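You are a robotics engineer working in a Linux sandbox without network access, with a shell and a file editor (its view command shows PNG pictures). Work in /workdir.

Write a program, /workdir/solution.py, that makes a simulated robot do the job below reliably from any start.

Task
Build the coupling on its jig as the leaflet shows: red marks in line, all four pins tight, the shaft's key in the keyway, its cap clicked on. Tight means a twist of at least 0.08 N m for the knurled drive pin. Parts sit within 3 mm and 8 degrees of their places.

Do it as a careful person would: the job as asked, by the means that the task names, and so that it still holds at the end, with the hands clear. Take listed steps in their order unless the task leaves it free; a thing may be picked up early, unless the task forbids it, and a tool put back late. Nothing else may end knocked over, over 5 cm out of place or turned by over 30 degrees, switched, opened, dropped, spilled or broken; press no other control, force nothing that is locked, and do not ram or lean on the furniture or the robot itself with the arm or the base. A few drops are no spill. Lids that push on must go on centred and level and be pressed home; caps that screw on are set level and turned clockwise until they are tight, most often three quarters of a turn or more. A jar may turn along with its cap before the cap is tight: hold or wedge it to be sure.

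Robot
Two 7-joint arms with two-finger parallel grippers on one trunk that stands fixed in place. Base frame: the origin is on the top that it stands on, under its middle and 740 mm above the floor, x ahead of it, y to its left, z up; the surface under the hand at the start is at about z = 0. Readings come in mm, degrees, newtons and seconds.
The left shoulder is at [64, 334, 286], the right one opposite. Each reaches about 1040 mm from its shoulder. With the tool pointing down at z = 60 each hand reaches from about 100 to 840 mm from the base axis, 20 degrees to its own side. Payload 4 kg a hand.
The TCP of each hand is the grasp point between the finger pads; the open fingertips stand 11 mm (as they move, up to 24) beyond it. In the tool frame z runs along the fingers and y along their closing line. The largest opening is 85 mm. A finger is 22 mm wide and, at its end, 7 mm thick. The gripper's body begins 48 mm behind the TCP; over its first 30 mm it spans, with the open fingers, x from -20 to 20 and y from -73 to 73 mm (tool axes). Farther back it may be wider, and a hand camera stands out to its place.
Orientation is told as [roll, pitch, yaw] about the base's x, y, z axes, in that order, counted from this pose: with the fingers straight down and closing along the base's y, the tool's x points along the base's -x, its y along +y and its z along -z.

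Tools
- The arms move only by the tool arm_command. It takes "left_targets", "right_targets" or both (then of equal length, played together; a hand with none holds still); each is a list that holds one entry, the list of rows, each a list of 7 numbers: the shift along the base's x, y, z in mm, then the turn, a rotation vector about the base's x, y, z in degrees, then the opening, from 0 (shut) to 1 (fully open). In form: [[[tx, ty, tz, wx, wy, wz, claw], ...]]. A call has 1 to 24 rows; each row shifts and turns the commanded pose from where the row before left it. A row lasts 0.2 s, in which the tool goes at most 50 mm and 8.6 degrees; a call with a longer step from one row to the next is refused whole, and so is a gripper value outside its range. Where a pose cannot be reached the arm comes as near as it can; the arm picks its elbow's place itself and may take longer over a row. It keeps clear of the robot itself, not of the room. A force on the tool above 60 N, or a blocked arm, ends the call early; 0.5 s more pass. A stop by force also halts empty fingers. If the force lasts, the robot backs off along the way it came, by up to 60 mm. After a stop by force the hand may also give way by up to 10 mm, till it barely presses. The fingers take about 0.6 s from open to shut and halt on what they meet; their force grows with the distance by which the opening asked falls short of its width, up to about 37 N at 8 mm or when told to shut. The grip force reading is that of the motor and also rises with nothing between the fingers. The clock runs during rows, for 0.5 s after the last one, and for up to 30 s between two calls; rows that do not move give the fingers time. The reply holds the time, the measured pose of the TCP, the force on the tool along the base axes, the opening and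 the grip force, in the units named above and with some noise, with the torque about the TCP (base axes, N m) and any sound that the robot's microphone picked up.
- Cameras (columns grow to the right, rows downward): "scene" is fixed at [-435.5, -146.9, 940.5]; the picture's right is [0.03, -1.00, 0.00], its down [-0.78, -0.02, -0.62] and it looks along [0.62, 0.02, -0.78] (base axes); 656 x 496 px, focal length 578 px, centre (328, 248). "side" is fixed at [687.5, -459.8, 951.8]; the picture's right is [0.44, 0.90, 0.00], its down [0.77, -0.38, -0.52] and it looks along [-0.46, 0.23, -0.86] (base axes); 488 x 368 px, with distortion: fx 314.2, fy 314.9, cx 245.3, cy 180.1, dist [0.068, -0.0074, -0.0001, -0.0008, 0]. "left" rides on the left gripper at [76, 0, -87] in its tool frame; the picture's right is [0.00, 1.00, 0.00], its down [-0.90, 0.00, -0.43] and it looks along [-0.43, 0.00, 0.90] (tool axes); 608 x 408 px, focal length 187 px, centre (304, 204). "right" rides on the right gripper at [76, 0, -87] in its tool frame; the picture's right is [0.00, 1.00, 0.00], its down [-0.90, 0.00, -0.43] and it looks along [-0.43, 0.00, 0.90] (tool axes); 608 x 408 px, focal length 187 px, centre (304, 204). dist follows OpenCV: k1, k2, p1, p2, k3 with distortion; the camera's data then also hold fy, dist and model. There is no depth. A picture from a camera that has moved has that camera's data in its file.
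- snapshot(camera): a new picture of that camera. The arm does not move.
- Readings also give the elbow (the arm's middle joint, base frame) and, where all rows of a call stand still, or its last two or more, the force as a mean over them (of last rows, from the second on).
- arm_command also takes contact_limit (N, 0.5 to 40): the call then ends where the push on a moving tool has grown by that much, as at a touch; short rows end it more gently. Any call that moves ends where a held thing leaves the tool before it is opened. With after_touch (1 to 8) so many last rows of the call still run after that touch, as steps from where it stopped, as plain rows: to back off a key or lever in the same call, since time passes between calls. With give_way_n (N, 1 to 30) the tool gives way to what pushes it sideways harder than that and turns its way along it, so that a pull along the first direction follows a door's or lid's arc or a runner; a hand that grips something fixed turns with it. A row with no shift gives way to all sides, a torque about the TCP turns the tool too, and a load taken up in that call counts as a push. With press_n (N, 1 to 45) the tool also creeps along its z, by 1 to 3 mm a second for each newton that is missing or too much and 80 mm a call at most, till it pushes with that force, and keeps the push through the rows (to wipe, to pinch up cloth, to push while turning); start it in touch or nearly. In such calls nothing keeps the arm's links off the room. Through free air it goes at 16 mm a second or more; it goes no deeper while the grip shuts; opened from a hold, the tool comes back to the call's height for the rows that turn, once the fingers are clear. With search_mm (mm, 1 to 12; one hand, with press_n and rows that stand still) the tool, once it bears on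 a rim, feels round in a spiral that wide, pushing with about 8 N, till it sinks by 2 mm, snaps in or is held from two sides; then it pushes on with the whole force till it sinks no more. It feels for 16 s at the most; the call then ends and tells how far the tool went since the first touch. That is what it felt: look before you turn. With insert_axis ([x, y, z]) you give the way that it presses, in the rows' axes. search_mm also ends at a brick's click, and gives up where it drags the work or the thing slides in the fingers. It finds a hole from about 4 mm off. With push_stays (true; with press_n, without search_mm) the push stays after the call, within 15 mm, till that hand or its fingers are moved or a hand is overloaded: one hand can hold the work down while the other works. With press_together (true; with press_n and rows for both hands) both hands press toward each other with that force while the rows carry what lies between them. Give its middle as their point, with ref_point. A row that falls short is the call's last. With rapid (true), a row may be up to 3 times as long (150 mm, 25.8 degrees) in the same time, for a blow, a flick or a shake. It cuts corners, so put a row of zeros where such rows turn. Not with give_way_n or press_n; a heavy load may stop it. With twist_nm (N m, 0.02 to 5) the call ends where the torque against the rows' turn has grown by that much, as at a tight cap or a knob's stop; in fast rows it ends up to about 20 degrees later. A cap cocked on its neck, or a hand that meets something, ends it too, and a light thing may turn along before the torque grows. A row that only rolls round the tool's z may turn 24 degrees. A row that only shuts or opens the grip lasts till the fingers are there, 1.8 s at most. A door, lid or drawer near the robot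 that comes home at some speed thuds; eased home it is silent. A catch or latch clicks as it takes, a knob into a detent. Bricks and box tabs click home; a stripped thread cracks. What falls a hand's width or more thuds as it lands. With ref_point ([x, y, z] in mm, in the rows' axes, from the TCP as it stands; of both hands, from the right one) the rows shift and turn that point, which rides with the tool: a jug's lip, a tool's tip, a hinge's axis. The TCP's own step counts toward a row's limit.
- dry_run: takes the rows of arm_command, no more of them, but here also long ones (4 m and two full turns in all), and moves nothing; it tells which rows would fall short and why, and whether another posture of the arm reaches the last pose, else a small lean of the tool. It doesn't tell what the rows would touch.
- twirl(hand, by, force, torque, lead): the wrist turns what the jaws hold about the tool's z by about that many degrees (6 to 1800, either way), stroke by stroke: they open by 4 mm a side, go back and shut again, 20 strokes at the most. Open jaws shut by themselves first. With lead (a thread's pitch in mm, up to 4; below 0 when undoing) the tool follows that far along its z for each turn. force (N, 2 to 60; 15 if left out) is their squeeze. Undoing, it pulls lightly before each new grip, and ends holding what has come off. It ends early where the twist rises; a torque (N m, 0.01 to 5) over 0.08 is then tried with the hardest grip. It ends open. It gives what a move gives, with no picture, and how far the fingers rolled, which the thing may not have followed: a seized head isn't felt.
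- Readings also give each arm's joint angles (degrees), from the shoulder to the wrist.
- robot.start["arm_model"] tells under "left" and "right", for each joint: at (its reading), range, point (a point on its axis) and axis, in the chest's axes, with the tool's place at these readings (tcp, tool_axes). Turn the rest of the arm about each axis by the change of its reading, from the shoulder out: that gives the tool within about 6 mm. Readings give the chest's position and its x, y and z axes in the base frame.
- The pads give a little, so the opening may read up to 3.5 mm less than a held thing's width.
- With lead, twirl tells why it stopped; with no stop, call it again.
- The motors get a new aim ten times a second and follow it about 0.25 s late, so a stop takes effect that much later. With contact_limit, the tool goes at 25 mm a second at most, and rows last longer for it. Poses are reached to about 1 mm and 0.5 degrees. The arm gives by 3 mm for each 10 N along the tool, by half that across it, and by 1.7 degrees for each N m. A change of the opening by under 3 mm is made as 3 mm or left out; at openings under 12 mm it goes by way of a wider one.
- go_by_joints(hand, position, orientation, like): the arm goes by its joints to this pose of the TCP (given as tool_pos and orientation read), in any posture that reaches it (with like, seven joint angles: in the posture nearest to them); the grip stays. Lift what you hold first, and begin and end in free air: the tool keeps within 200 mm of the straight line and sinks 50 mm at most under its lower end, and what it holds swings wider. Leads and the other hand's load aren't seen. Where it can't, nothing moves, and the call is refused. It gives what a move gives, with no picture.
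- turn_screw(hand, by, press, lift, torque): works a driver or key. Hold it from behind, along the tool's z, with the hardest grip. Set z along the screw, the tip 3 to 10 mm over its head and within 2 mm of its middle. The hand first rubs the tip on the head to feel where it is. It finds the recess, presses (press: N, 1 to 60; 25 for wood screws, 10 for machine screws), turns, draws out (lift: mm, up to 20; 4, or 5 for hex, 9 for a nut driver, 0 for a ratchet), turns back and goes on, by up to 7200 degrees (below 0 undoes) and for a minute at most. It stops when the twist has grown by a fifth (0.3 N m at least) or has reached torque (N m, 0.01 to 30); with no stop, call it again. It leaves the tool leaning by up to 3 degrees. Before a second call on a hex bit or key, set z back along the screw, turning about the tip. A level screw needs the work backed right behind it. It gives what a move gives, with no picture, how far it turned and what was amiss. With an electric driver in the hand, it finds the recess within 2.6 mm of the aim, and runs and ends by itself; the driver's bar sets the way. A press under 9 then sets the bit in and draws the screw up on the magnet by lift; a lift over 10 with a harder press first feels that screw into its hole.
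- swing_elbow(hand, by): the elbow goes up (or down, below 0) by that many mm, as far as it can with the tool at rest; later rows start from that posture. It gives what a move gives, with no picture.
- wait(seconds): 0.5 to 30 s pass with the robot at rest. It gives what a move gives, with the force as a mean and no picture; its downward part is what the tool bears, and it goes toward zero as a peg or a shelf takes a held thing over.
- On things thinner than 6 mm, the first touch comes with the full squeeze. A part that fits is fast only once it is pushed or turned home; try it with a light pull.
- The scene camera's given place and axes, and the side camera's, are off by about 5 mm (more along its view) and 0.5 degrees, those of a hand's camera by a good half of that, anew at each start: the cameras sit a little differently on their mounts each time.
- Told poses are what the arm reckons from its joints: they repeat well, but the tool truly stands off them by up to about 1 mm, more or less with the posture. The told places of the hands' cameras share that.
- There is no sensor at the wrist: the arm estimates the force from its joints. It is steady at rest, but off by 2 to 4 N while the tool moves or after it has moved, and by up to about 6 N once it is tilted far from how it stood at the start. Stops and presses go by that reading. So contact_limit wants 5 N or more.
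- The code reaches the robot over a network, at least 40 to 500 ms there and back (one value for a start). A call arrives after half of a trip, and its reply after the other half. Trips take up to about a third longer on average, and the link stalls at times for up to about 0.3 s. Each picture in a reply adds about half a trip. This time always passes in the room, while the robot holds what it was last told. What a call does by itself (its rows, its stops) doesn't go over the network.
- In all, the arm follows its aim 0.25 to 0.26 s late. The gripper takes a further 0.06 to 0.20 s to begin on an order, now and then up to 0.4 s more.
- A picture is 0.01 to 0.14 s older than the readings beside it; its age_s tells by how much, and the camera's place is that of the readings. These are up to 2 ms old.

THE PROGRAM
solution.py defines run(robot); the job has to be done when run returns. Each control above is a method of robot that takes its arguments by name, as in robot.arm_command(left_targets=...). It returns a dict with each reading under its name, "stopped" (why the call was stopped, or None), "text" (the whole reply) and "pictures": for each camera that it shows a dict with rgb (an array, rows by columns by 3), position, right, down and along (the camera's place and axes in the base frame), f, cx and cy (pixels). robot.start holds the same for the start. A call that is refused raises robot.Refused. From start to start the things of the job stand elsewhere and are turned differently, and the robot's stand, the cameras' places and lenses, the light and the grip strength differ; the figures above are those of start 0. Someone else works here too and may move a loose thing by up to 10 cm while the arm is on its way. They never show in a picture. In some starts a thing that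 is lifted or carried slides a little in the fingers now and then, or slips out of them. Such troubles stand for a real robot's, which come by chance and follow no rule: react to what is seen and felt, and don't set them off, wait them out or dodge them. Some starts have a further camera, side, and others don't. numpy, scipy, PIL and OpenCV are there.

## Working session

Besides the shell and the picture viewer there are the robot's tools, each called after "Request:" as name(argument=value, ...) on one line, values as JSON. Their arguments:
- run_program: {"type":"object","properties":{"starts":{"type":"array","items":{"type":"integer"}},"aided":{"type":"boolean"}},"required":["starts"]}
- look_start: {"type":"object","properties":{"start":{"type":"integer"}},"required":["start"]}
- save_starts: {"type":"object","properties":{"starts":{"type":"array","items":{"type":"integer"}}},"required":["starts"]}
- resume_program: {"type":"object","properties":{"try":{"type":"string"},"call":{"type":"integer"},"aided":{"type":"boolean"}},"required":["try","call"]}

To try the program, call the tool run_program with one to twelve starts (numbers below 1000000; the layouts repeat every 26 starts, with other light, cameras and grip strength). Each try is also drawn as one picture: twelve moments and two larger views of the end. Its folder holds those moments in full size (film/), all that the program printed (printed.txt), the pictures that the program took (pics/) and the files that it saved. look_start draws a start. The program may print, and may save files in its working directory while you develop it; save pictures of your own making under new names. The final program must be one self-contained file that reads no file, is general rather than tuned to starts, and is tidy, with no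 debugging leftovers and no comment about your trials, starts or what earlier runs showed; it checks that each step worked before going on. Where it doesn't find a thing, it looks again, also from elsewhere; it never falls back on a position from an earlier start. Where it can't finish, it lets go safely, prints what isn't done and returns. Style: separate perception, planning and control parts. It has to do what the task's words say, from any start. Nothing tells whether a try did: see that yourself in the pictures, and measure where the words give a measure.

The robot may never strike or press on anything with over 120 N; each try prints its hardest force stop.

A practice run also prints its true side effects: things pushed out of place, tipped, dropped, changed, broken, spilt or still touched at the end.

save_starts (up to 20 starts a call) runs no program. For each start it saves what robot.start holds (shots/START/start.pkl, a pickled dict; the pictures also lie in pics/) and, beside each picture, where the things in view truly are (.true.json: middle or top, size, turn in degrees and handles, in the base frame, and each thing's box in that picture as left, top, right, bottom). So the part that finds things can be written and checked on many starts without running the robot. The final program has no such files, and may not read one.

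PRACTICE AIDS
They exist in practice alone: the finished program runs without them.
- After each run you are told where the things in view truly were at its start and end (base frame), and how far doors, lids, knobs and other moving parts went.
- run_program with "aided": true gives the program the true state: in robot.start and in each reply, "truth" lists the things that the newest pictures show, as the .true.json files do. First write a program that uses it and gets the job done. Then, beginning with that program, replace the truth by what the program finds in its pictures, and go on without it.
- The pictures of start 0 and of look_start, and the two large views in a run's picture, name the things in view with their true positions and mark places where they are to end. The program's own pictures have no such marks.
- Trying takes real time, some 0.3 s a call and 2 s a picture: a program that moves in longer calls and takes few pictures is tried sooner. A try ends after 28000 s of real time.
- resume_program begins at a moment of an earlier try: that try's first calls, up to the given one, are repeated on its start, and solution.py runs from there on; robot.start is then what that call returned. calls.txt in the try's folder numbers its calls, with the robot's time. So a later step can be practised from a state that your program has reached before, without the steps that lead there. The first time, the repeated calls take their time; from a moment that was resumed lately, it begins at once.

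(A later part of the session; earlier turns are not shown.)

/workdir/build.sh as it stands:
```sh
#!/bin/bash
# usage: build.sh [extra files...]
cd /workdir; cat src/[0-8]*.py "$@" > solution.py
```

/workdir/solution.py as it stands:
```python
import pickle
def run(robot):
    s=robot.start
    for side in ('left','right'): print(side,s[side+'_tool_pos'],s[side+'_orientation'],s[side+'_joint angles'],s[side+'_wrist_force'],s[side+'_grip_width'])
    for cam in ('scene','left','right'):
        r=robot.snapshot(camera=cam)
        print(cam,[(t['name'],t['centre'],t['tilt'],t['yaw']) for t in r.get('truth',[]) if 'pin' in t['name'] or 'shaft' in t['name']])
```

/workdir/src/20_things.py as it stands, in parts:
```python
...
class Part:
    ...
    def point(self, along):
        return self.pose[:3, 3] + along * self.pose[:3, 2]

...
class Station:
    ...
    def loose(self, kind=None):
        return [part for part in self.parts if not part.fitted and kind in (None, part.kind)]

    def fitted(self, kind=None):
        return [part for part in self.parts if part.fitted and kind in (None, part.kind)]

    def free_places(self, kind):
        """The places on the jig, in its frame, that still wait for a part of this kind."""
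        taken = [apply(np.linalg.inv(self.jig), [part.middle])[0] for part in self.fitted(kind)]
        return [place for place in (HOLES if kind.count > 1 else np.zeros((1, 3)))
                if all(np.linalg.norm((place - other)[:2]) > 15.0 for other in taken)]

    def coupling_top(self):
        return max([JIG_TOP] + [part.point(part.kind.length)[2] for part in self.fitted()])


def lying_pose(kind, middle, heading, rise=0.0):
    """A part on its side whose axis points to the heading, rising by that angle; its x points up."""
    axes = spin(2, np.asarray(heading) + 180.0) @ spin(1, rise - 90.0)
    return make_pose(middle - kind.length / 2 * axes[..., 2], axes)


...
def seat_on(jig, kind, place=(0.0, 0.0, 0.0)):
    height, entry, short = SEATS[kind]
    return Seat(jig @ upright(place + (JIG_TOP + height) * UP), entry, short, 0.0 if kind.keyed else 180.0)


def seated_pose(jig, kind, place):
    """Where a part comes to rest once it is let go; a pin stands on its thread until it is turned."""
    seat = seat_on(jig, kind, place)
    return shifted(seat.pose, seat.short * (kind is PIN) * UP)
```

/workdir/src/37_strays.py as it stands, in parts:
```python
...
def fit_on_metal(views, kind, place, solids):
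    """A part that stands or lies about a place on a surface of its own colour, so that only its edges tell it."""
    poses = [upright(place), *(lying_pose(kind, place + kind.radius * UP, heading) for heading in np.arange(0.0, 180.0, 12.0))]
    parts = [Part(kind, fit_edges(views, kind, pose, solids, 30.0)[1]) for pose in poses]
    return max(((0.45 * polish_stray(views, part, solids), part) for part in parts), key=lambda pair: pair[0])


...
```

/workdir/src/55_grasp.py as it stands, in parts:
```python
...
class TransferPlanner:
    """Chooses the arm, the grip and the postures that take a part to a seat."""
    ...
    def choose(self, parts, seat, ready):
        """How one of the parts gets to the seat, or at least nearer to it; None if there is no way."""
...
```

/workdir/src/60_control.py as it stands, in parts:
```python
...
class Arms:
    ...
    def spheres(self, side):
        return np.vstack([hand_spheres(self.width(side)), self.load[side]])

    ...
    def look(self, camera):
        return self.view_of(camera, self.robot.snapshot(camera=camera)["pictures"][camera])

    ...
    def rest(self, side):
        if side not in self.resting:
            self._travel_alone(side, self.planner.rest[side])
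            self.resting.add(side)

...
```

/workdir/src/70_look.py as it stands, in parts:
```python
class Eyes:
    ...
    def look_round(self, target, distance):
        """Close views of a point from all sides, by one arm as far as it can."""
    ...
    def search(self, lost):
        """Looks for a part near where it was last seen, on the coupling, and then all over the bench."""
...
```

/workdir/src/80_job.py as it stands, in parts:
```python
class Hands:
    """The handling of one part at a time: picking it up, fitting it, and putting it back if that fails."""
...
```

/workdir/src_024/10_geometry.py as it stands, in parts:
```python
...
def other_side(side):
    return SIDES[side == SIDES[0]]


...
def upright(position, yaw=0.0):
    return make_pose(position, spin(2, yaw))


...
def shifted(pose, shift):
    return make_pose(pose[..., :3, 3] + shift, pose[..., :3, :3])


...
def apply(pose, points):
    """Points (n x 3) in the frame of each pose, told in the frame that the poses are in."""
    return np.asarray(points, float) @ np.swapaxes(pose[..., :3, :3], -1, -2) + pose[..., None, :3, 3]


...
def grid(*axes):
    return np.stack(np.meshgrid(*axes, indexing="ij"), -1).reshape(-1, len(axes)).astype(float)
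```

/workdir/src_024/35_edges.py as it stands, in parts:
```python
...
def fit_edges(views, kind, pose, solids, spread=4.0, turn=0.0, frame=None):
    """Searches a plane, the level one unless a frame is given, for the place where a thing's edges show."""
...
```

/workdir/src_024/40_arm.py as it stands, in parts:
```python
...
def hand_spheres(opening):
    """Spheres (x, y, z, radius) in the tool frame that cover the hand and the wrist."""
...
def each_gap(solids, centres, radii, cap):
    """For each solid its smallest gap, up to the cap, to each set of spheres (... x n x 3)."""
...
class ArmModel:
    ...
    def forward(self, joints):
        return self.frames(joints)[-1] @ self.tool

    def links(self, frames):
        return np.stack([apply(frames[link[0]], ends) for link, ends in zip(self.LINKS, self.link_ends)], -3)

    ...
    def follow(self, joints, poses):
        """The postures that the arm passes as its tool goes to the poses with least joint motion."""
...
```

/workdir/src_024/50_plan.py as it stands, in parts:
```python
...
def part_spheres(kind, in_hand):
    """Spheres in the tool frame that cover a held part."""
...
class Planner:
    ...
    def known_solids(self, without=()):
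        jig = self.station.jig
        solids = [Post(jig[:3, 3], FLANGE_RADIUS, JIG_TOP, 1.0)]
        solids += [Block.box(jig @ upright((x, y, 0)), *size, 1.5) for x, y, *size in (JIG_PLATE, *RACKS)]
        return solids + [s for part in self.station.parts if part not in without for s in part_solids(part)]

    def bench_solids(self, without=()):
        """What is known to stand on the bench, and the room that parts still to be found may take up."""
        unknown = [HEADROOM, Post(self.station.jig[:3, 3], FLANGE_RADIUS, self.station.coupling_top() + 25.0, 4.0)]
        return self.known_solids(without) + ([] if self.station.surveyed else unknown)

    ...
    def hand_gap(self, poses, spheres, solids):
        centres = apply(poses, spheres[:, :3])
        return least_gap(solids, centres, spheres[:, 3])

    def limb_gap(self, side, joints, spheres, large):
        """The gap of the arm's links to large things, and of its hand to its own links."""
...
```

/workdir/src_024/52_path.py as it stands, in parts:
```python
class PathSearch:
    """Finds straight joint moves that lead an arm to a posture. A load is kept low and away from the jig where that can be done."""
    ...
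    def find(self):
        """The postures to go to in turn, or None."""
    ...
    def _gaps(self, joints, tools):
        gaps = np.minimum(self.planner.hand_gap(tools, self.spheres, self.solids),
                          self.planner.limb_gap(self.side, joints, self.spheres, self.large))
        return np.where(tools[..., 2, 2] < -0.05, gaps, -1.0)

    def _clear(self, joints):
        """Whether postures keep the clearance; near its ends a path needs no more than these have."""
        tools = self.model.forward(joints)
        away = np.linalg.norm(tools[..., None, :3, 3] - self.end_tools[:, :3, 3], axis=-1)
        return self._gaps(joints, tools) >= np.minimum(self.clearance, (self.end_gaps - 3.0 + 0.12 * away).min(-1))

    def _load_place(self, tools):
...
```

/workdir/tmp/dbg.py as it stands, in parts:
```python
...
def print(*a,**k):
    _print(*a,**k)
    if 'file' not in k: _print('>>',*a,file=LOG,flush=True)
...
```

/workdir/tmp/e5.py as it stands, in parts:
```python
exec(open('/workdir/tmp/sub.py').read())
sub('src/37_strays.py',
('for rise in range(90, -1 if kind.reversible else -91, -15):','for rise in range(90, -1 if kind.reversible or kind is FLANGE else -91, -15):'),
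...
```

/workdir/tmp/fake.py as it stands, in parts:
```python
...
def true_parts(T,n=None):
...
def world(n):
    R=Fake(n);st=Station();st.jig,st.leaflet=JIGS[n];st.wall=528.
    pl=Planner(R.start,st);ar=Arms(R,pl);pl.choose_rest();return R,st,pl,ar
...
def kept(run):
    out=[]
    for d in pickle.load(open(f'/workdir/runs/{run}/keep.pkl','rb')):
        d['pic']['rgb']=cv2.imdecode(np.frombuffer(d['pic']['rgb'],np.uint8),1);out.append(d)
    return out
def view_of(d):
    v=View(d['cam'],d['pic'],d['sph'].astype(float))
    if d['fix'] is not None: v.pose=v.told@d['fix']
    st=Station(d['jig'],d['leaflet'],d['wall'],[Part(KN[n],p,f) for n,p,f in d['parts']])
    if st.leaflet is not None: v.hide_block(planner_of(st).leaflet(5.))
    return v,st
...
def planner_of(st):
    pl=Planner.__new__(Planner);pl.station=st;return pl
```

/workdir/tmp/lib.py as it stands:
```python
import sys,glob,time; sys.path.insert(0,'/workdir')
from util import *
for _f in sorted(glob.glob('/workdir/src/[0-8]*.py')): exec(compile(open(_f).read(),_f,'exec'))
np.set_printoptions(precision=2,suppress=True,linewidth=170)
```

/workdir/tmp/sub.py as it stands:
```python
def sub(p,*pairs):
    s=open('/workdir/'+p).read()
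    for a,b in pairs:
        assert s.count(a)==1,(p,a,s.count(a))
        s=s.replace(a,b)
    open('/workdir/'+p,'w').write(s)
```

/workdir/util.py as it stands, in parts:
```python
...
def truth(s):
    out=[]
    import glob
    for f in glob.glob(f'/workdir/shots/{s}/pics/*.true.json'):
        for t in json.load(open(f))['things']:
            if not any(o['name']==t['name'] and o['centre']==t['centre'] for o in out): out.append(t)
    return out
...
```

Request:
resume_program(try="runs/023_start17", call=330, aided=true)

```text
start 17: the program ran to its end; ended at 1252 s after 3 calls; force stops 0; side effects: drive pin is still touched; pin half does not stay where it was left; picture: runs/028_start17/film.png
truly, at the start (base frame, mm): buffer bush middle [337.0, 54.0, 12.0], turned 156.0 degrees; buffer bush middle [200.0, 249.0, 12.0], turned -93.0 degrees; buffer bush middle [295.0, -159.0, 12.0], turned -61.0 degrees; buffer bush middle [269.0, -109.0, 12.0], turned 51.0 degrees; centring spigot middle [-4.0, 113.0, 17.0], turned 136.0 degrees; bronze spacer middle [297.0, 299.0, 5.0], turned -149.0 degrees; coupling flange middle [399.0, 472.0, 15.0], turned -27.0 degrees; keyed shaft middle [291.0, 206.0, 38.0], turned 16.0 degrees; shaft cap middle [58.0, 71.0, 9.0], turned -49.0 degrees; knurled drive pin middle [80.0, -139.0, 9.0], turned 126.0 degrees; knurled drive pin middle [122.0, 142.0, 13.0], turned -176.0 degrees; knurled drive pin middle [239.0, -186.0, 9.0], turned -124.0 degrees; knurled drive pin middle [234.0, -275.0, 9.0], turned -5.0 degrees; leaflet middle [491.0, 141.0, 133.0], turned -85.0 degrees; coupling carton middle [590.0, -390.0, 65.0], turned -93.0 degrees
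truly, at the end (base frame, mm): buffer bush middle [169.0, 99.0, 58.0], turned -128.0 degrees; buffer bush middle [231.0, 99.0, 58.0], turned -45.0 degrees; buffer bush middle [169.0, 161.0, 58.0], turned -91.0 degrees; buffer bush middle [231.0, 161.0, 58.0], turned 158.0 degrees; centring spigot middle [200.0, 130.0, 63.0], turned 30.0 degrees; bronze spacer middle [200.0, 130.0, 67.0], turned -74.0 degrees; coupling flange middle [220.0, 25.0, 28.0], turned -110.0 degrees; keyed shaft middle [291.0, 206.0, 38.0], turned 16.0 degrees; shaft cap middle [58.0, 71.0, 9.0], turned -49.0 degrees; knurled drive pin middle [80.0, -139.0, 9.0], turned 126.0 degrees; knurled drive pin middle [231.0, 99.0, 77.0], turned -46.0 degrees; knurled drive pin middle [168.0, 87.0, 75.0], turned -102.0 degrees; knurled drive pin middle [277.0, -19.0, 38.0], turned 42.0 degrees; leaflet middle [491.0, 141.0, 133.0], turned -85.0 degrees
left [289.9, -33.5, 65.5] [-39.8, -7.1, -118.5] [49.8, 58.9, 7.9, 71.3, -21.5, 89.0, -94.3] [6.3, -4.8, -3.1] 18.4
right [187.0, -675.1, 448.0] [0.0, -0.3, 110.1] [-68.3, 8.2, 2.2, 71.7, -0.3, 100.5, 0.5] [4.3, 0.4, 1.6] 36.8
scene [('keyed shaft', [291.0, 206.0, 38.0], 0, 16.0), ('shaft cap', [58.0, 71.0, 9.0], 0, -49.0), ('knurled drive pin', [80.0, -139.0, 9.0], 90, 126.0), ('knurled drive pin', [231.0, 99.0, 77.0], 0, -46.0), ('knurled drive pin', [168.0, 87.0, 75.0], 66, -102.0), ('knurled drive pin', [277.0, -19.0, 38.0], 53, 42.0)]
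left [('keyed shaft', [291.0, 206.0, 38.0], 0, 16.0), ('shaft cap', [58.0, 71.0, 9.0], 0, -49.0), ('knurled drive pin', [80.0, -139.0, 9.0], 90, 126.0), ('knurled drive pin', [231.0, 99.0, 77.0], 0, -46.0), ('knurled drive pin', [168.0, 87.0, 75.0], 66, -102.0), ('knurled drive pin', [277.0, -19.0, 38.0], 53, 42.0)]
right [('keyed shaft', [291.0, 206.0, 38.0], 0, 16.0), ('shaft cap', [58.0, 71.0, 9.0], 0, -49.0), ('knurled drive pin', [80.0, -139.0, 9.0], 90, 126.0), ('knurled drive pin', [231.0, 99.0, 77.0], 0, -46.0), ('knurled drive pin', [168.0, 87.0, 75.0], 66, -102.0), ('knurled drive pin', [277.0, -19.0, 38.0], 53, 42.0)]
```

Request:
resume_program(try="runs/026_start46", call=324, aided=true)

```text
start 46: the program ran to its end; ended at 947 s after 3 calls; force stops 0; side effects: drive pin is still touched; picture: runs/029_start46/film.png
truly, at the start (base frame, mm): buffer bush middle [361.0, 39.0, 12.0], turned 14.0 degrees; buffer bush middle [324.0, 107.0, 12.0], turned -85.0 degrees; buffer bush middle [370.0, 183.0, 12.0], turned 15.0 degrees; buffer bush middle [210.0, -295.0, 12.0], turned 19.0 degrees; centring spigot middle [307.0, 306.0, 17.0], turned -163.0 degrees; bronze spacer middle [118.0, 213.0, 5.0], turned -74.0 degrees; coupling flange middle [200.0, 497.0, 15.0], turned -177.0 degrees; keyed shaft middle [119.0, 382.0, 38.0], turned -115.0 degrees; shaft cap middle [283.0, 213.0, 9.0], turned 109.0 degrees; knurled drive pin middle [287.0, -339.0, 9.0], turned -118.0 degrees; knurled drive pin middle [232.0, -224.0, 9.0], turned 38.0 degrees; knurled drive pin middle [143.0, -189.0, 9.0], turned 134.0 degrees; knurled drive pin middle [135.0, 31.0, 9.0], turned 163.0 degrees; leaflet middle [555.0, 4.0, 133.0],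 turned -95.0 degrees
truly, at the end (base frame, mm): buffer bush middle [281.0, 49.0, 58.0], turned 74.0 degrees; coupling flange middle [250.0, 80.0, 87.0], turned -90.0 degrees; keyed shaft middle [119.0, 382.0, 38.0], turned -115.0 degrees; shaft cap middle [283.0, 213.0, 9.0], turned 109.0 degrees; knurled drive pin middle [219.0, 49.0, 85.0], turned -104.0 degrees; knurled drive pin middle [232.0, -224.0, 9.0], turned 38.0 degrees; knurled drive pin middle [143.0, -189.0, 9.0], turned 134.0 degrees; knurled drive pin middle [255.0, -45.0, 59.0], turned -21.0 degrees; leaflet middle [555.0, 4.0, 133.0], turned -95.0 degrees
left [-34.4, 685.5, 447.1] [0.0, 0.0, -74.9] [-104.1, 7.9, 1.1, 72.2, -0.1, 99.9, 0.2] [2.0, 0.3, 1.3] 10.1
right [272.5, -83.2, 70.9] [24.4, -53.2, 89.3] [14.4, 51.1, 15.3, 127.6, -67.4, 68.7, -14.2] [-0.6, -0.1, -1.5] 17.3
scene [('keyed shaft', [119.0, 382.0, 38.0], 0, -115.0), ('shaft cap', [283.0, 213.0, 9.0], 0, 109.0), ('knurled drive pin', [219.0, 49.0, 85.0], 0, -104.0), ('knurled drive pin', [232.0, -224.0, 9.0], 90, 38.0), ('knurled drive pin', [143.0, -189.0, 9.0], 90, 134.0), ('knurled drive pin', [255.0, -45.0, 58.0], 71, -21.0)]
left [('keyed shaft', [119.0, 382.0, 38.0], 0, -115.0), ('shaft cap', [283.0, 213.0, 9.0], 0, 109.0), ('knurled drive pin', [219.0, 49.0, 85.0], 0, -104.0), ('knurled drive pin', [232.0, -224.0, 9.0], 90, 38.0), ('knurled drive pin', [143.0, -189.0, 9.0], 90, 134.0), ('knurled drive pin', [255.0, -45.0, 59.0], 71, -21.0)]
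right [('keyed shaft', [119.0, 382.0, 38.0], 0, -115.0), ('shaft cap', [283.0, 213.0, 9.0], 0, 109.0), ('knurled drive pin', [219.0, 49.0, 85.0], 0, -104.0), ('knurled drive pin', [232.0, -224.0, 9.0], 90, 38.0), ('knurled drive pin', [143.0, -189.0, 9.0], 90, 134.0), ('knurled drive pin', [255.0, -45.0, 59.0], 71, -21.0)]
```

```bash
cd /workdir && cat > tmp/t42.py <<'EOF'
exec(open('/workdir/tmp/fake.py').read())
R,st,pl,ar=world(20);K={d['n']:d for d in kept('026_start46')};_,s=view_of(K[327]);st.parts=s.parts;st.surveyed=True;st.jig=s.jig
m=pl.models['right']
q1=np.array([31.6, 43.0, 1.7, 127.5, -51.3, 48.0, 60.6]);q2=np.array([14.4, 51.1, 15.3, 127.6, -67.4, 68.7, -14.2]);q0=np.array([54.5,29.4,0.,124.,-33.5,39.6,138.7])
# hold from the end pose: pin upright at the hover
T=K[327]['tool'];mid=np.array([269+11.3,69-19.4,150-20.1]);hold=np.linalg.inv(T)@upright(mid-30*UP)
print('middle in hand',apply(hold,[(0,0,30)]),hold[:3,2])
for q,tm,tt in ((q1,(164,-42,27),61),(q2,(255,-45,59),71)):
    P=Part(PIN,m.forward(q)@hold);print(m.forward(q)[:3,3],P.middle,round(P.tilt),'true',tm,tt, 'true in hand',apply(np.linalg.inv(m.forward(q)),[tm]))
sp=part_spheres(PIN,hold);S=pl.bench_solids()+[FLOOR]
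for q in np.linspace(q1,q2,13):
    Tq=m.forward(q);g=each_gap(S,apply(Tq,sp[:,:3])[None],sp[:,3],60)[:,0];print(Tq[:3,3].round(),'tip',Part(PIN,Tq@hold).point(0).round(),g.argmin(),g.min().round(1))
print(apply(st.jig,[(55-18,210-88,0),(55+18,210+88,0)]))
EOF
python tmp/t42.py
```

```text
middle in hand [[15.42 -0.01 28.83]] [-0.93 -0.   -0.37]
[171.1  -61.02  51.76] [164.43 -40.96  26.82] 61 true (164, -42, 27) 61 true in hand [[14.36  0.32 28.62]]
[272.14 -83.58  71.03] [260.41 -71.66  42.94] 19 true (255, -45, 59) 71 true in hand [[-13.37   0.36  41.81]]
[171. -61.  52.] tip [176. -18.  12.] 2 0.5
[176. -63.  53.] tip [185. -23.  11.] 2 -4.9
[182. -64.  55.] tip [193. -28.   9.] 2 -8.2
[189. -65.  57.] tip [200. -34.   8.] 2 -10.4
[196. -66.  58.] tip [207. -40.   7.] 2 -11.4
[203. -68.  60.] tip [214. -46.   6.] 2 -13.2
[211. -69.  62.] tip [220. -51.   6.] 2 -8.5
[220. -70.  63.] tip [226. -57.   6.] 2 -3.3
[229. -72.  65.] tip [232. -62.   7.] 2 2.2
[239. -74.  67.] tip [237. -67.   8.] 23 4.1
[250. -77.  68.] tip [243. -72.  10.] 23 5.8
[261. -80.  70.] tip [249. -76.  12.] 23 7.9
[272. -84.  71.] tip [256. -80.  15.] 23 10.4
[[ 211.7   -41.35    0.  ]
 [ 174.49 -217.1     0.  ]]
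```

```bash
cd /workdir && cat > tmp/e6.py <<'EOF'
exec(open('/workdir/tmp/sub.py').read())
sub('src/52_path.py',
('''        gaps = np.minimum(self.planner.hand_gap(tools, self.spheres, self.solids),
                          self.planner.limb_gap(self.side, joints, self.spheres, self.large))
        return np.where(tools[..., 2, 2] < -0.05, gaps, -1.0)
''','''        """For each posture the hand's gap to each solid, and last the gap of the arm's links."""
        gaps = each_gap(self.solids, apply(tools, self.spheres[:, :3]), self.spheres[:, 3], self.clearance + 10.0)
        return np.stack([*gaps, self.planner.limb_gap(self.side, joints, self.spheres, self.large)], -1)
'''),
('''near its ends a path needs no more than these have."""''','''near its ends a path needs no more from a solid than these have."""'''),
('''        return self._gaps(joints, tools) >= np.minimum(self.clearance, (self.end_gaps - 3.0 + 0.12 * away).min(-1))
''','''        needed = np.minimum(self.clearance, (self.end_gaps - 3.0 + 0.12 * away[..., None]).min(-2))
        return (self._gaps(joints, tools) >= needed).all(-1) & (tools[..., 2, 2] < -0.05)
'''))
sub('src/37_strays.py',
('''    poses = [upright(place), *(lying_pose(kind, place + kind.radius * UP, heading) for heading in np.arange(0.0, 180.0, 12.0))]
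    parts = [Part(kind, fit_edges(views, kind, pose, solids, 30.0)[1]) for pose in poses]
''','''    poses = [upright(place + shift) for shift in grid([-28, 28], [-28, 28], [0])]
    poses += [lying_pose(kind, place + kind.radius * UP, heading) for heading in np.arange(0.0, 180.0, 12.0)]
    parts = [Part(kind, fit_edges(views, kind, pose, solids, 30.0)[1]) for pose in poses]
'''))
EOF
python tmp/e6.py; cat tmp/t8.py; grep -h "     seat " runs/02[0-6]_*/log.txt | python -c "
import sys,re,collections
D=collections.defaultdict(list)
for l in sys.stdin:
    m=re.search(r'seat (\w+) ([\d.]+) \w+ err \[(.*?)\] tilt (\d+)/(\d+)',l)
    if not m: continue
    e=[float(x) for x in m.group(3).split()];D[m.group(1),max(map(abs,e))<4 and m.group(4)==m.group(5)].append(float(m.group(2)))
for k in sorted(D): print(k,len(D[k]),min(D[k]),max(D[k]))
"
cat > tmp/t43.py <<'EOF'
exec(open('/workdir/tmp/stray.py').read())
K={d['n']:d for d in kept('026_start27')}
ns=[n for n in sorted(K) if any(abs(t['centre'][2]-79)<2 and 'spigot' in t['name'] for t in K[n]['truth'])][:4]
V=[view_of(K[n])[0] for n in ns];st=view_of(K[ns[0]])[1];t=time.time();s,p=fit_on_metal(V,SPIGOT,st.jig[:3,3]+JIG_TOP*UP,planner_of(st).known_solids()+[FLOOR]);print(ns,s,p.middle,p.tilt,time.time()-t)
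EOF
python tmp/t43.py
```

```text
exec(open('/workdir/tmp/fake.py').read())
for n in (map(int,sys.argv[1:]) if sys.argv[1:] else STARTS):
    R,st,pl,ar=world(n);st.parts=true_parts(truth(n),n);st.surveyed=True;tp=TransferPlanner(pl);out=[];T0=time.time()
    for kind in [BUSH]*4+[SPIGOT,SPACER,FLANGE]+[PIN]*4+[SHAFT,CAP]:
        seat=seat_on(st.jig,kind,st.free_places(kind)[0]);s=''
        for k in range(4):
            t0=time.time();x=tp.choose(st.loose(kind),seat,lambda p:p.at_rest);t0=time.time()-t0
            s+=('%s%.1f'%(x.side[0],x.cost) if x else 'NONE')+('(%ds)'%t0 if t0>8 else '')
            if not x or not x.seat.on_bench: break
            x.part.pose=x.end;s+='>'
        part=x.part if x else st.loose(kind)[0]
        out.append(kind.name[:3]+':'+s)
        part.pose,part.fitted=shifted(seat.pose,5*UP*(kind is PIN)),True
    print(n,'%ds'%(time.time()-T0),' '.join(out),flush=True)
('bush', False) 57 0.21 0.4
('cap', False) 1 0.29 0.29
('flange', False) 1 0.15 0.15
('flange', True) 3 0.62 0.71
('pin', False) 8 0.16 0.28
('shaft', False) 6 0.16 0.25
('spacer', False) 1 0.12 0.12
('spigot', False) 28 0.15 0.51
[199, 201, 203, 205] 0.29497607655502395 [202.86  38.08  79.32] 2.052210956055681 8.405153036117554
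```

```bash
cd /workdir && grep "seat spigot 0.[45]" runs/02[0-6]_*/log.txt; cat > tmp/t44.py <<'EOF'
exec(open('/workdir/tmp/fake.py').read())
for n in map(int,sys.argv[1:]):
    R,st,pl,ar=world(n);st.parts=true_parts(truth(n),n);st.surveyed=True;tp=TransferPlanner(pl);out=[];T0=time.time()
    pl.joints=dict(pl.rest)
    for kind in [BUSH]*4+[SPIGOT,SPACER,FLANGE]+[PIN]*4+[SHAFT,CAP]:
        seat=seat_on(st.jig,kind,st.free_places(kind)[0]);s=''
        for k in range(4):
            x=tp.choose(st.loose(kind),seat,lambda p:p.at_rest)
            if not x: s+='NONE';break
            side=x.side;m=pl.models[side];pl.joints[other_side(side)]=pl.rest[other_side(side)]
            def way(a,b,w,load):
                for c in ((9.,4.) if len(load) else (20.,10.,4.)):
                    p=PathSearch(pl,side,a,b,hand_spheres(w),load,c).find()
                    if p is not None: return '%d'%len(p)+('' if c>8 else '!')
                return 'FAIL'
            s+=side[0]+way(pl.joints[side],x.pick.joints,x.opening,np.zeros((0,4)))
            q=x.pick.joints
            for P in x.pick.poses[1:6]: q,_=m.follow(q,P)
            st.parts.remove(x.part);s+='/'+way(q,x.place.joints,x.width,part_spheres(kind,np.linalg.inv(x.pick.poses[4])@x.start));st.parts.append(x.part)
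            q=x.place.joints
            for P in x.place.poses[1:]: q,_=m.follow(q,P)
            pl.joints[side]=q
            if not x.seat.on_bench: break
            x.part.pose=x.end;s+='>'
        part=x.part if x else st.loose(kind)[0]
        out.append(kind.name[:3]+':'+s)
        part.pose,part.fitted=shifted(seat.pose,5*UP*(kind is PIN)),True
    print(n,'%ds'%(time.time()-T0),' '.join(out),flush=True)
EOF
export OMP_NUM_THREADS=1 OPENBLAS_NUM_THREADS=1; (timeout 560 python tmp/t44.py 0 1 2 3 4 5 6 7 8 9 10 11 12 > tmp/o1.txt 2>&1 &); timeout 560 python tmp/t44.py 13 14 15 16 17 18 20 21 22 23 24 25 > tmp/o2.txt 2>&1; cat tmp/o1.txt tmp/o2.txt
```

```text
runs/026_start30/log.txt:     seat spigot 0.51 True err [-0.1  0.6  0.3] tilt 0/180
0 97s bus:l2/2 bus:l1/3 bus:r2/3 bus:l2/2 spi:l2/3 spa:l2/3 fla:r6/2 pin:r2/4>r3/5 pin:r1/5 pin:r3/5 pin:r2/4 sha:l1/4 cap:l2/4
1 168s bus:r4/3 bus:r1/2 bus:r1/3 bus:l5/3 spi:l1/2>l1/2 spa:r3/3 fla:l1/3 pin:l2/4 pin:r2/4 pin:r2/2>l4/4 pin:l2/3>r3/7 sha:r6/3 cap:r2/3
2 153s bus:r3/3 bus:r1/3 bus:l5/4 bus:r5/2 spi:r3/2>r1/3 spa:r1/2 fla:r1/2 pin:l5/4 pin:r3/5 pin:l4/5 pin:r3/3>r1/3 sha:r3/3 cap:r2/3
3 103s bus:l2/2 bus:r2/3 bus:r1/3 bus:r1/3 spi:l2/2 spa:l1/2 fla:r5/3 pin:r1/4 pin:r2/4 pin:l2/3>r5/5 pin:r2/2>l2/5 sha:l2/4 cap:l2/4
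13 105s bus:l2/3 bus:l1/5 bus:r2/5 bus:r1/2 spi:l2/2 spa:l2/3 fla:r5/3 pin:r1/5 pin:r1/5 pin:r2/5 pin:r2/4>l2/5 sha:l3/2 cap:l2/4
14 167s bus:r2/2 bus:r1/2 bus:r2/3 bus:r1/5 spi:r2/4 spa:r1/2 fla:l1/3 pin:l1/4 pin:l1/3 pin:r3/1>r1/3 pin:l5/1>r2/4 sha:r4/4 cap:r2/3
15 154s bus:l2/3 bus:l1/3 bus:r2/3 bus:r2/5>l3/2 spi:l1/3 spa:l1/3 fla:l1/3 pin:l2/4>l1/5 pin:r1/6>r3/4 pin:l3/3>l1/4 pin:l3/3>r3/4 sha:r2/4 cap:l2/3
16 95s bus:l2/2 bus:r2/2 bus:r1/3 bus:l2/4 spi:l2/4 spa:l2/4 fla:r4/3 pin:r1/4 pin:r1/5 pin:r2/5 pin:r3/3>r1/3 sha:l1/4 cap:l2/3
```

```bash
cd /workdir && cat > tmp/post.py <<'EOF'
_fit=Hands.fit
def postfit(self,t,hold,place):
    _fit(self,t,hold,place)
    self.arms.look(t.side);KEEP[-1]['post']=(t.part.kind.name,t.part.pose,'one')
    if t.part.kind not in (FLANGE,CAP) and len(self.station.fitted(t.part.kind)) in (0,2):
        self.station.parts.append(t.part);n=len(KEEP)
        self.eyes.look_round(self.station.jig[:3,3]+self.station.coupling_top()*UP,110.);self.station.parts.remove(t.part)
        for d in KEEP[n:]: d['post']=(t.part.kind.name,seated_pose(self.eyes.jig_as_seen[d['cam']],t.part.kind,place),'round')
Hands.fit=postfit
EOF
./build.sh tmp/dbg.py tmp/post.py
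```

```text
(no output)
```

Request:
run_program(starts=[46,29,33,39,43,48], aided=true)

```text
start 46: the program ran to its end; ended at 2055 s after 637 calls; force stops 0; side effects: none; picture: runs/030_start46/film.png
truly, at the start (base frame, mm): buffer bush middle [361.0, 39.0, 12.0], turned 14.0 degrees; buffer bush middle [324.0, 107.0, 12.0], turned -85.0 degrees; buffer bush middle [370.0, 183.0, 12.0], turned 15.0 degrees; buffer bush middle [210.0, -295.0, 12.0], turned 19.0 degrees; centring spigot middle [307.0, 306.0, 17.0], turned -163.0 degrees; bronze spacer middle [118.0, 213.0, 5.0], turned -74.0 degrees; coupling flange middle [200.0, 497.0, 15.0], turned -177.0 degrees; keyed shaft middle [119.0, 382.0, 38.0], turned -115.0 degrees; shaft cap middle [283.0, 213.0, 9.0], turned 109.0 degrees; knurled drive pin middle [287.0, -339.0, 9.0], turned -118.0 degrees; knurled drive pin middle [232.0, -224.0, 9.0], turned 38.0 degrees; knurled drive pin middle [143.0, -189.0, 9.0], turned 134.0 degrees; knurled drive pin middle [135.0, 31.0, 9.0], turned 163.0 degrees; leaflet middle [555.0, 4.0, 133.0], turned -95.0 degrees
truly, at the end (base frame, mm): buffer bush middle [219.0, 49.0, 58.0], turned -15.0 degrees; buffer bush middle [281.0, 49.0, 58.0], turned 75.0 degrees; centring spigot middle [250.0, 80.0, 63.0], turned -133.0 degrees; bronze spacer middle [250.0, 80.0, 67.0], turned -57.0 degrees; coupling flange middle [250.0, 80.0, 87.0], turned -90.0 degrees; keyed shaft middle [248.0, 80.0, 118.0], turned -91.0 degrees; shaft cap middle [250.0, 80.0, 150.0], turned 92.0 degrees; knurled drive pin middle [219.0, 49.0, 80.0], turned -101.0 degrees; knurled drive pin middle [219.0, 111.0, 80.0], turned 66.0 degrees; knurled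 drive pin middle [281.0, 112.0, 80.0], turned 47.0 degrees; knurled drive pin middle [281.0, 50.0, 80.0], turned -89.0 degrees
put in the shaft, key in the keyway: the hand did not get hold of the shaft
The coupling is built.

start 29: the program ran to its end; ended at 2595 s after 793 calls; force stops 0; side effects: none; picture: runs/030_start29/film.png
truly, at the start (base frame, mm): buffer bush middle [521.0, -251.0, 12.0], turned 167.0 degrees; buffer bush middle [510.0, -378.0, 12.0], turned 171.0 degrees; buffer bush middle [463.0, -222.0, 12.0], turned -23.0 degrees; buffer bush middle [511.0, -310.0, 12.0], turned -146.0 degrees; centring spigot middle [169.0, -358.0, 17.0], turned 60.0 degrees; bronze spacer middle [377.0, -141.0, 5.0], turned 14.0 degrees; coupling flange middle [228.0, 84.0, 15.0], turned 132.0 degrees; keyed shaft middle [249.0, -142.0, 38.0], turned -77.0 degrees; shaft cap middle [68.0, -207.0, 9.0], turned -169.0 degrees; knurled drive pin middle [170.0, -250.0, 9.0], turned -139.0 degrees; knurled drive pin middle [553.0, -578.0, 9.0], turned 3.0 degrees; knurled drive pin middle [416.0, -356.0, 9.0], turned 7.0 degrees; knurled drive pin middle [388.0, -515.0, 9.0], turned -40.0 degrees; leaflet middle [578.0, -58.0, 133.0], turned -52.0 degrees
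truly, at the end (base frame, mm): buffer bush middle [289.0, -262.0, 58.0], turned -122.0 degrees; buffer bush middle [377.0, -262.0, 58.0], turned -120.0 degrees; buffer bush middle [333.0, -306.0, 58.0], turned -58.0 degrees; buffer bush middle [333.0, -218.0, 58.0], turned -90.0 degrees; bronze spacer middle [333.0, -262.0, 67.0], turned 73.0 degrees; coupling flange middle [333.0, -262.0, 87.0], turned -45.0 degrees; keyed shaft middle [332.0, -263.0, 118.0], turned -43.0 degrees; shaft cap middle [333.0, -262.0, 150.0], turned -105.0 degrees; knurled drive pin middle [333.0, -218.0, 80.0], turned 41.0 degrees; knurled drive pin middle [333.0, -306.0, 80.0], turned -88.0 degrees; knurled drive pin middle [289.0, -262.0, 80.0], turned 153.0 degrees; knurled drive pin middle [377.0, -262.0, 80.0], turned -45.0 degrees; buffer box middle [290.0, 346.0, 26.0], turned -37.0 degrees
put on the flange, red marks in line: the flange slipped in the fingers
The flange was found again.
put in the shaft, key in the keyway: the left arm was stopped on its way: stopped (left hand): the held thing left the tool; the commanded pose is now the measured one
The shaft was found again.
put in the shaft, key in the keyway: the shaft slipped in the fingers
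The shaft was found again.
The coupling is built.

start 33: the program ran to its end; ended at 2180 s after 646 calls; force stops 0; side effects: none; picture: runs/030_start33/film.png
truly, at the start (base frame, mm): buffer bush middle [348.0, -275.0, 12.0], turned -92.0 degrees; buffer bush middle [198.0, -600.0, 12.0], turned -76.0 degrees; buffer bush middle [352.0, -136.0, 12.0], turned -180.0 degrees; buffer bush middle [356.0, -397.0, 12.0], turned -178.0 degrees; centring spigot middle [4.0, -77.0, 17.0], turned 90.0 degrees; bronze spacer middle [300.0, -64.0, 5.0], turned -80.0 degrees; coupling flange middle [420.0, 189.0, 15.0], turned -64.0 degrees; keyed shaft middle [250.0, -122.0, 38.0], turned -37.0 degrees; shaft cap middle [309.0, -127.0, 9.0], turned -53.0 degrees; knurled drive pin middle [145.0, -35.0, 9.0], turned 142.0 degrees; knurled drive pin middle [279.0, -374.0, 9.0], turned 124.0 degrees; knurled drive pin middle [400.0, -462.0, 9.0], turned 162.0 degrees; knurled drive pin middle [169.0, -276.0, 9.0], turned -109.0 degrees; leaflet middle [495.0, -201.0, 133.0], turned -93.0 degrees; coupling carton middle [640.0, -740.0, 65.0], turned -93.0 degrees
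truly, at the end (base frame, mm): buffer bush middle [281.0, -251.0, 58.0], turned -74.0 degrees; buffer bush middle [219.0, -188.0, 58.0], turned -45.0 degrees; buffer bush middle [219.0, -250.0, 58.0], turned 135.0 degrees; buffer bush middle [282.0, -189.0, 58.0], turned -138.0 degrees; centring spigot middle [250.0, -220.0, 63.0], turned 59.0 degrees; bronze spacer middle [250.0, -220.0, 67.0], turned -124.0 degrees; coupling flange middle [250.0, -220.0, 87.0], turned -91.0 degrees; keyed shaft middle [249.0, -220.0, 118.0], turned -92.0 degrees; shaft cap middle [250.0, -220.0, 150.0], turned -40.0 degrees; knurled drive pin middle [282.0, -189.0, 80.0], turned 62.0 degrees; knurled drive pin middle [219.0, -251.0, 80.0], turned -78.0 degrees; knurled drive pin middle [219.0, -188.0, 80.0], turned 168.0 degrees; knurled drive pin middle [281.0, -251.0, 80.0], turned -44.0 degrees
put in pin 3: the right arm was stopped on its way: stopped (right hand): the held thing left the tool; the commanded pose is now the measured one
The pin was found again.
The coupling is built.

start 39: the program ran to its end; ended at 1902 s after 590 calls; force stops 0; side effects: none; picture: runs/030_start39/film.png
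truly, at the start (base frame, mm): buffer bush middle [201.0, -108.0, 12.0], turned 148.0 degrees; buffer bush middle [391.0, -175.0, 12.0], turned 61.0 degrees; buffer bush middle [281.0, -547.0, 12.0], turned -52.0 degrees; buffer bush middle [305.0, -416.0, 12.0], turned -45.0 degrees; centring spigot middle [200.0, -290.0, 17.0], turned 96.0 degrees; bronze spacer middle [325.0, -82.0, 5.0], turned 86.0 degrees; coupling flange middle [199.0, 118.0, 15.0], turned -5.0 degrees; keyed shaft middle [209.0, -357.0, 38.0], turned -63.0 degrees; shaft cap middle [256.0, -142.0, 9.0], turned 139.0 degrees; knurled drive pin middle [258.0, -453.0, 9.0], turned -137.0 degrees; knurled drive pin middle [487.0, -254.0, 9.0], turned -95.0 degrees; knurled drive pin middle [349.0, -570.0, 9.0], turned -20.0 degrees; knurled drive pin middle [540.0, -274.0, 9.0], turned -151.0 degrees; leaflet middle [581.0, -38.0, 133.0], turned -34.0 degrees
truly, at the end (base frame, mm): buffer bush middle [376.0, -261.0, 58.0], turned -150.0 degrees; buffer bush middle [333.0, -306.0, 58.0], turned 60.0 degrees; buffer bush middle [332.0, -218.0, 58.0], turned 0.0 degrees; buffer bush middle [288.0, -262.0, 58.0], turned -30.0 degrees; centring spigot middle [332.0, -262.0, 63.0], turned 111.0 degrees; bronze spacer middle [332.0, -262.0, 67.0], turned 161.0 degrees; coupling flange middle [332.0, -262.0, 87.0], turned -44.0 degrees; keyed shaft middle [331.0, -263.0, 118.0], turned -43.0 degrees; shaft cap middle [332.0, -262.0, 150.0], turned -158.0 degrees; knurled drive pin middle [288.0, -262.0, 80.0], turned 147.0 degrees; knurled drive pin middle [333.0, -306.0, 80.0], turned -59.0 degrees; knurled drive pin middle [332.0, -218.0, 80.0], turned 104.0 degrees; knurled drive pin middle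 [376.0, -261.0, 80.0], turned -43.0 degrees; buffer box middle [290.0, 346.0, 26.0], turned -37.0 degrees
The coupling is built.

start 43: the program ran to its end; ended at 2733 s after 885 calls; force stops 0; side effects: none; picture: runs/030_start43/film.png
truly, at the start (base frame, mm): buffer bush middle [337.0, 54.0, 12.0], turned 156.0 degrees; buffer bush middle [200.0, 249.0, 12.0], turned -93.0 degrees; buffer bush middle [295.0, -159.0, 12.0], turned -61.0 degrees; buffer bush middle [269.0, -109.0, 12.0], turned 51.0 degrees; centring spigot middle [-4.0, 113.0, 17.0], turned 136.0 degrees; bronze spacer middle [296.0, 300.0, 5.0], turned -149.0 degrees; coupling flange middle [398.0, 472.0, 15.0], turned -27.0 degrees; keyed shaft middle [290.0, 206.0, 38.0], turned 16.0 degrees; shaft cap middle [57.0, 71.0, 9.0], turned -49.0 degrees; knurled drive pin middle [80.0, -139.0, 9.0], turned 126.0 degrees; knurled drive pin middle [122.0, 142.0, 13.0], turned -176.0 degrees; knurled drive pin middle [239.0, -186.0, 9.0], turned -124.0 degrees; knurled drive pin middle [234.0, -275.0, 9.0], turned -5.0 degrees; leaflet middle [491.0, 141.0, 133.0], turned -85.0 degrees; coupling carton middle [590.0, -390.0, 65.0], turned -93.0 degrees
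truly, at the end (base frame, mm): buffer bush middle [169.0, 99.0, 58.0], turned -135.0 degrees; buffer bush middle [231.0, 99.0, 58.0], turned -47.0 degrees; buffer bush middle [168.0, 161.0, 58.0], turned 14.0 degrees; buffer bush middle [231.0, 162.0, 58.0], turned 15.0 degrees; bronze spacer middle [200.0, 130.0, 67.0], turned -17.0 degrees; coupling flange middle [200.0, 131.0, 87.0], turned -90.0 degrees; keyed shaft middle [377.0, 178.0, 9.0], turned -177.0 degrees; shaft cap middle [257.0, -27.0, 9.0], turned -87.0 degrees; knurled drive pin middle [231.0, 162.0, 80.0], turned 16.0 degrees; knurled drive pin middle [231.0, 100.0, 80.0], turned -56.0 degrees; knurled drive pin middle [169.0, 99.0, 80.0], turned -45.0 degrees; knurled drive pin middle [168.0, 161.0, 80.0], turned 145.0 degrees
put in bush 2: the hand did not get hold of the bush
put on the spacer: the right arm was stopped on its way: stopped (right hand): the held thing left the tool; the commanded pose is now the measured one
The spacer was found again.
put in pin 1: the pin slipped in the fingers
The pin was found again.
click on the cap: the cap did not click
click on the cap: the cap did not click
click on the cap: the cap did not click
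click on the cap: the cap did not click
click on the cap: the cap did not click
click on the cap: the cap did not click
Not done: click on the cap

start 48: the program ran to its end; ended at 2193 s after 722 calls; force stops 0; side effects: none; picture: runs/030_start48/film.png
truly, at the start (base frame, mm): buffer bush middle [159.0, 39.0, 12.0], turned 16.0 degrees; buffer bush middle [117.0, 71.0, 12.0], turned 180.0 degrees; buffer bush middle [221.0, -36.0, 12.0], turned 141.0 degrees; buffer bush middle [164.0, -19.0, 12.0], turned -102.0 degrees; centring spigot middle [399.0, 420.0, 17.0], turned -9.0 degrees; bronze spacer middle [331.0, 454.0, 5.0], turned -110.0 degrees; coupling flange middle [66.0, 541.0, 15.0], turned 15.0 degrees; keyed shaft middle [25.0, 244.0, 38.0], turned -144.0 degrees; shaft cap middle [277.0, 249.0, 9.0], turned -29.0 degrees; knurled drive pin middle [160.0, -78.0, 9.0], turned 16.0 degrees; knurled drive pin middle [182.0, 273.0, 14.0], turned 86.0 degrees; knurled drive pin middle [228.0, 18.0, 9.0], turned -26.0 degrees; knurled drive pin middle [17.0, 148.0, 9.0], turned -109.0 degrees; leaflet middle [462.0, 131.0, 133.0], turned -75.0 degrees; buffer box middle [550.0, 640.0, 26.0], turned -82.0 degrees
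truly, at the end (base frame, mm): buffer bush middle [119.0, 149.0, 58.0], turned -15.0 degrees; buffer bush middle [119.0, 211.0, 58.0], turned 105.0 degrees; buffer bush middle [181.0, 149.0, 58.0], turned 165.0 degrees; buffer bush middle [181.0, 212.0, 58.0], turned -135.0 degrees; centring spigot middle [150.0, 180.0, 63.0], turned -24.0 degrees; bronze spacer middle [150.0, 180.0, 67.0], turned 86.0 degrees; coupling flange middle [150.0, 181.0, 87.0], turned -90.0 degrees; keyed shaft middle [149.0, 181.0, 118.0], turned -90.0 degrees; shaft cap middle [150.0, 181.0, 150.0], turned -46.0 degrees; knurled drive pin middle [119.0, 212.0, 80.0], turned 175.0 degrees; knurled drive pin middle [119.0, 149.0, 80.0], turned -102.0 degrees; knurled drive pin middle [181.0, 150.0, 80.0], turned -31.0 degrees; knurled drive pin middle [181.0, 212.0, 80.0], turned 31.0 degrees
The coupling is built.
```

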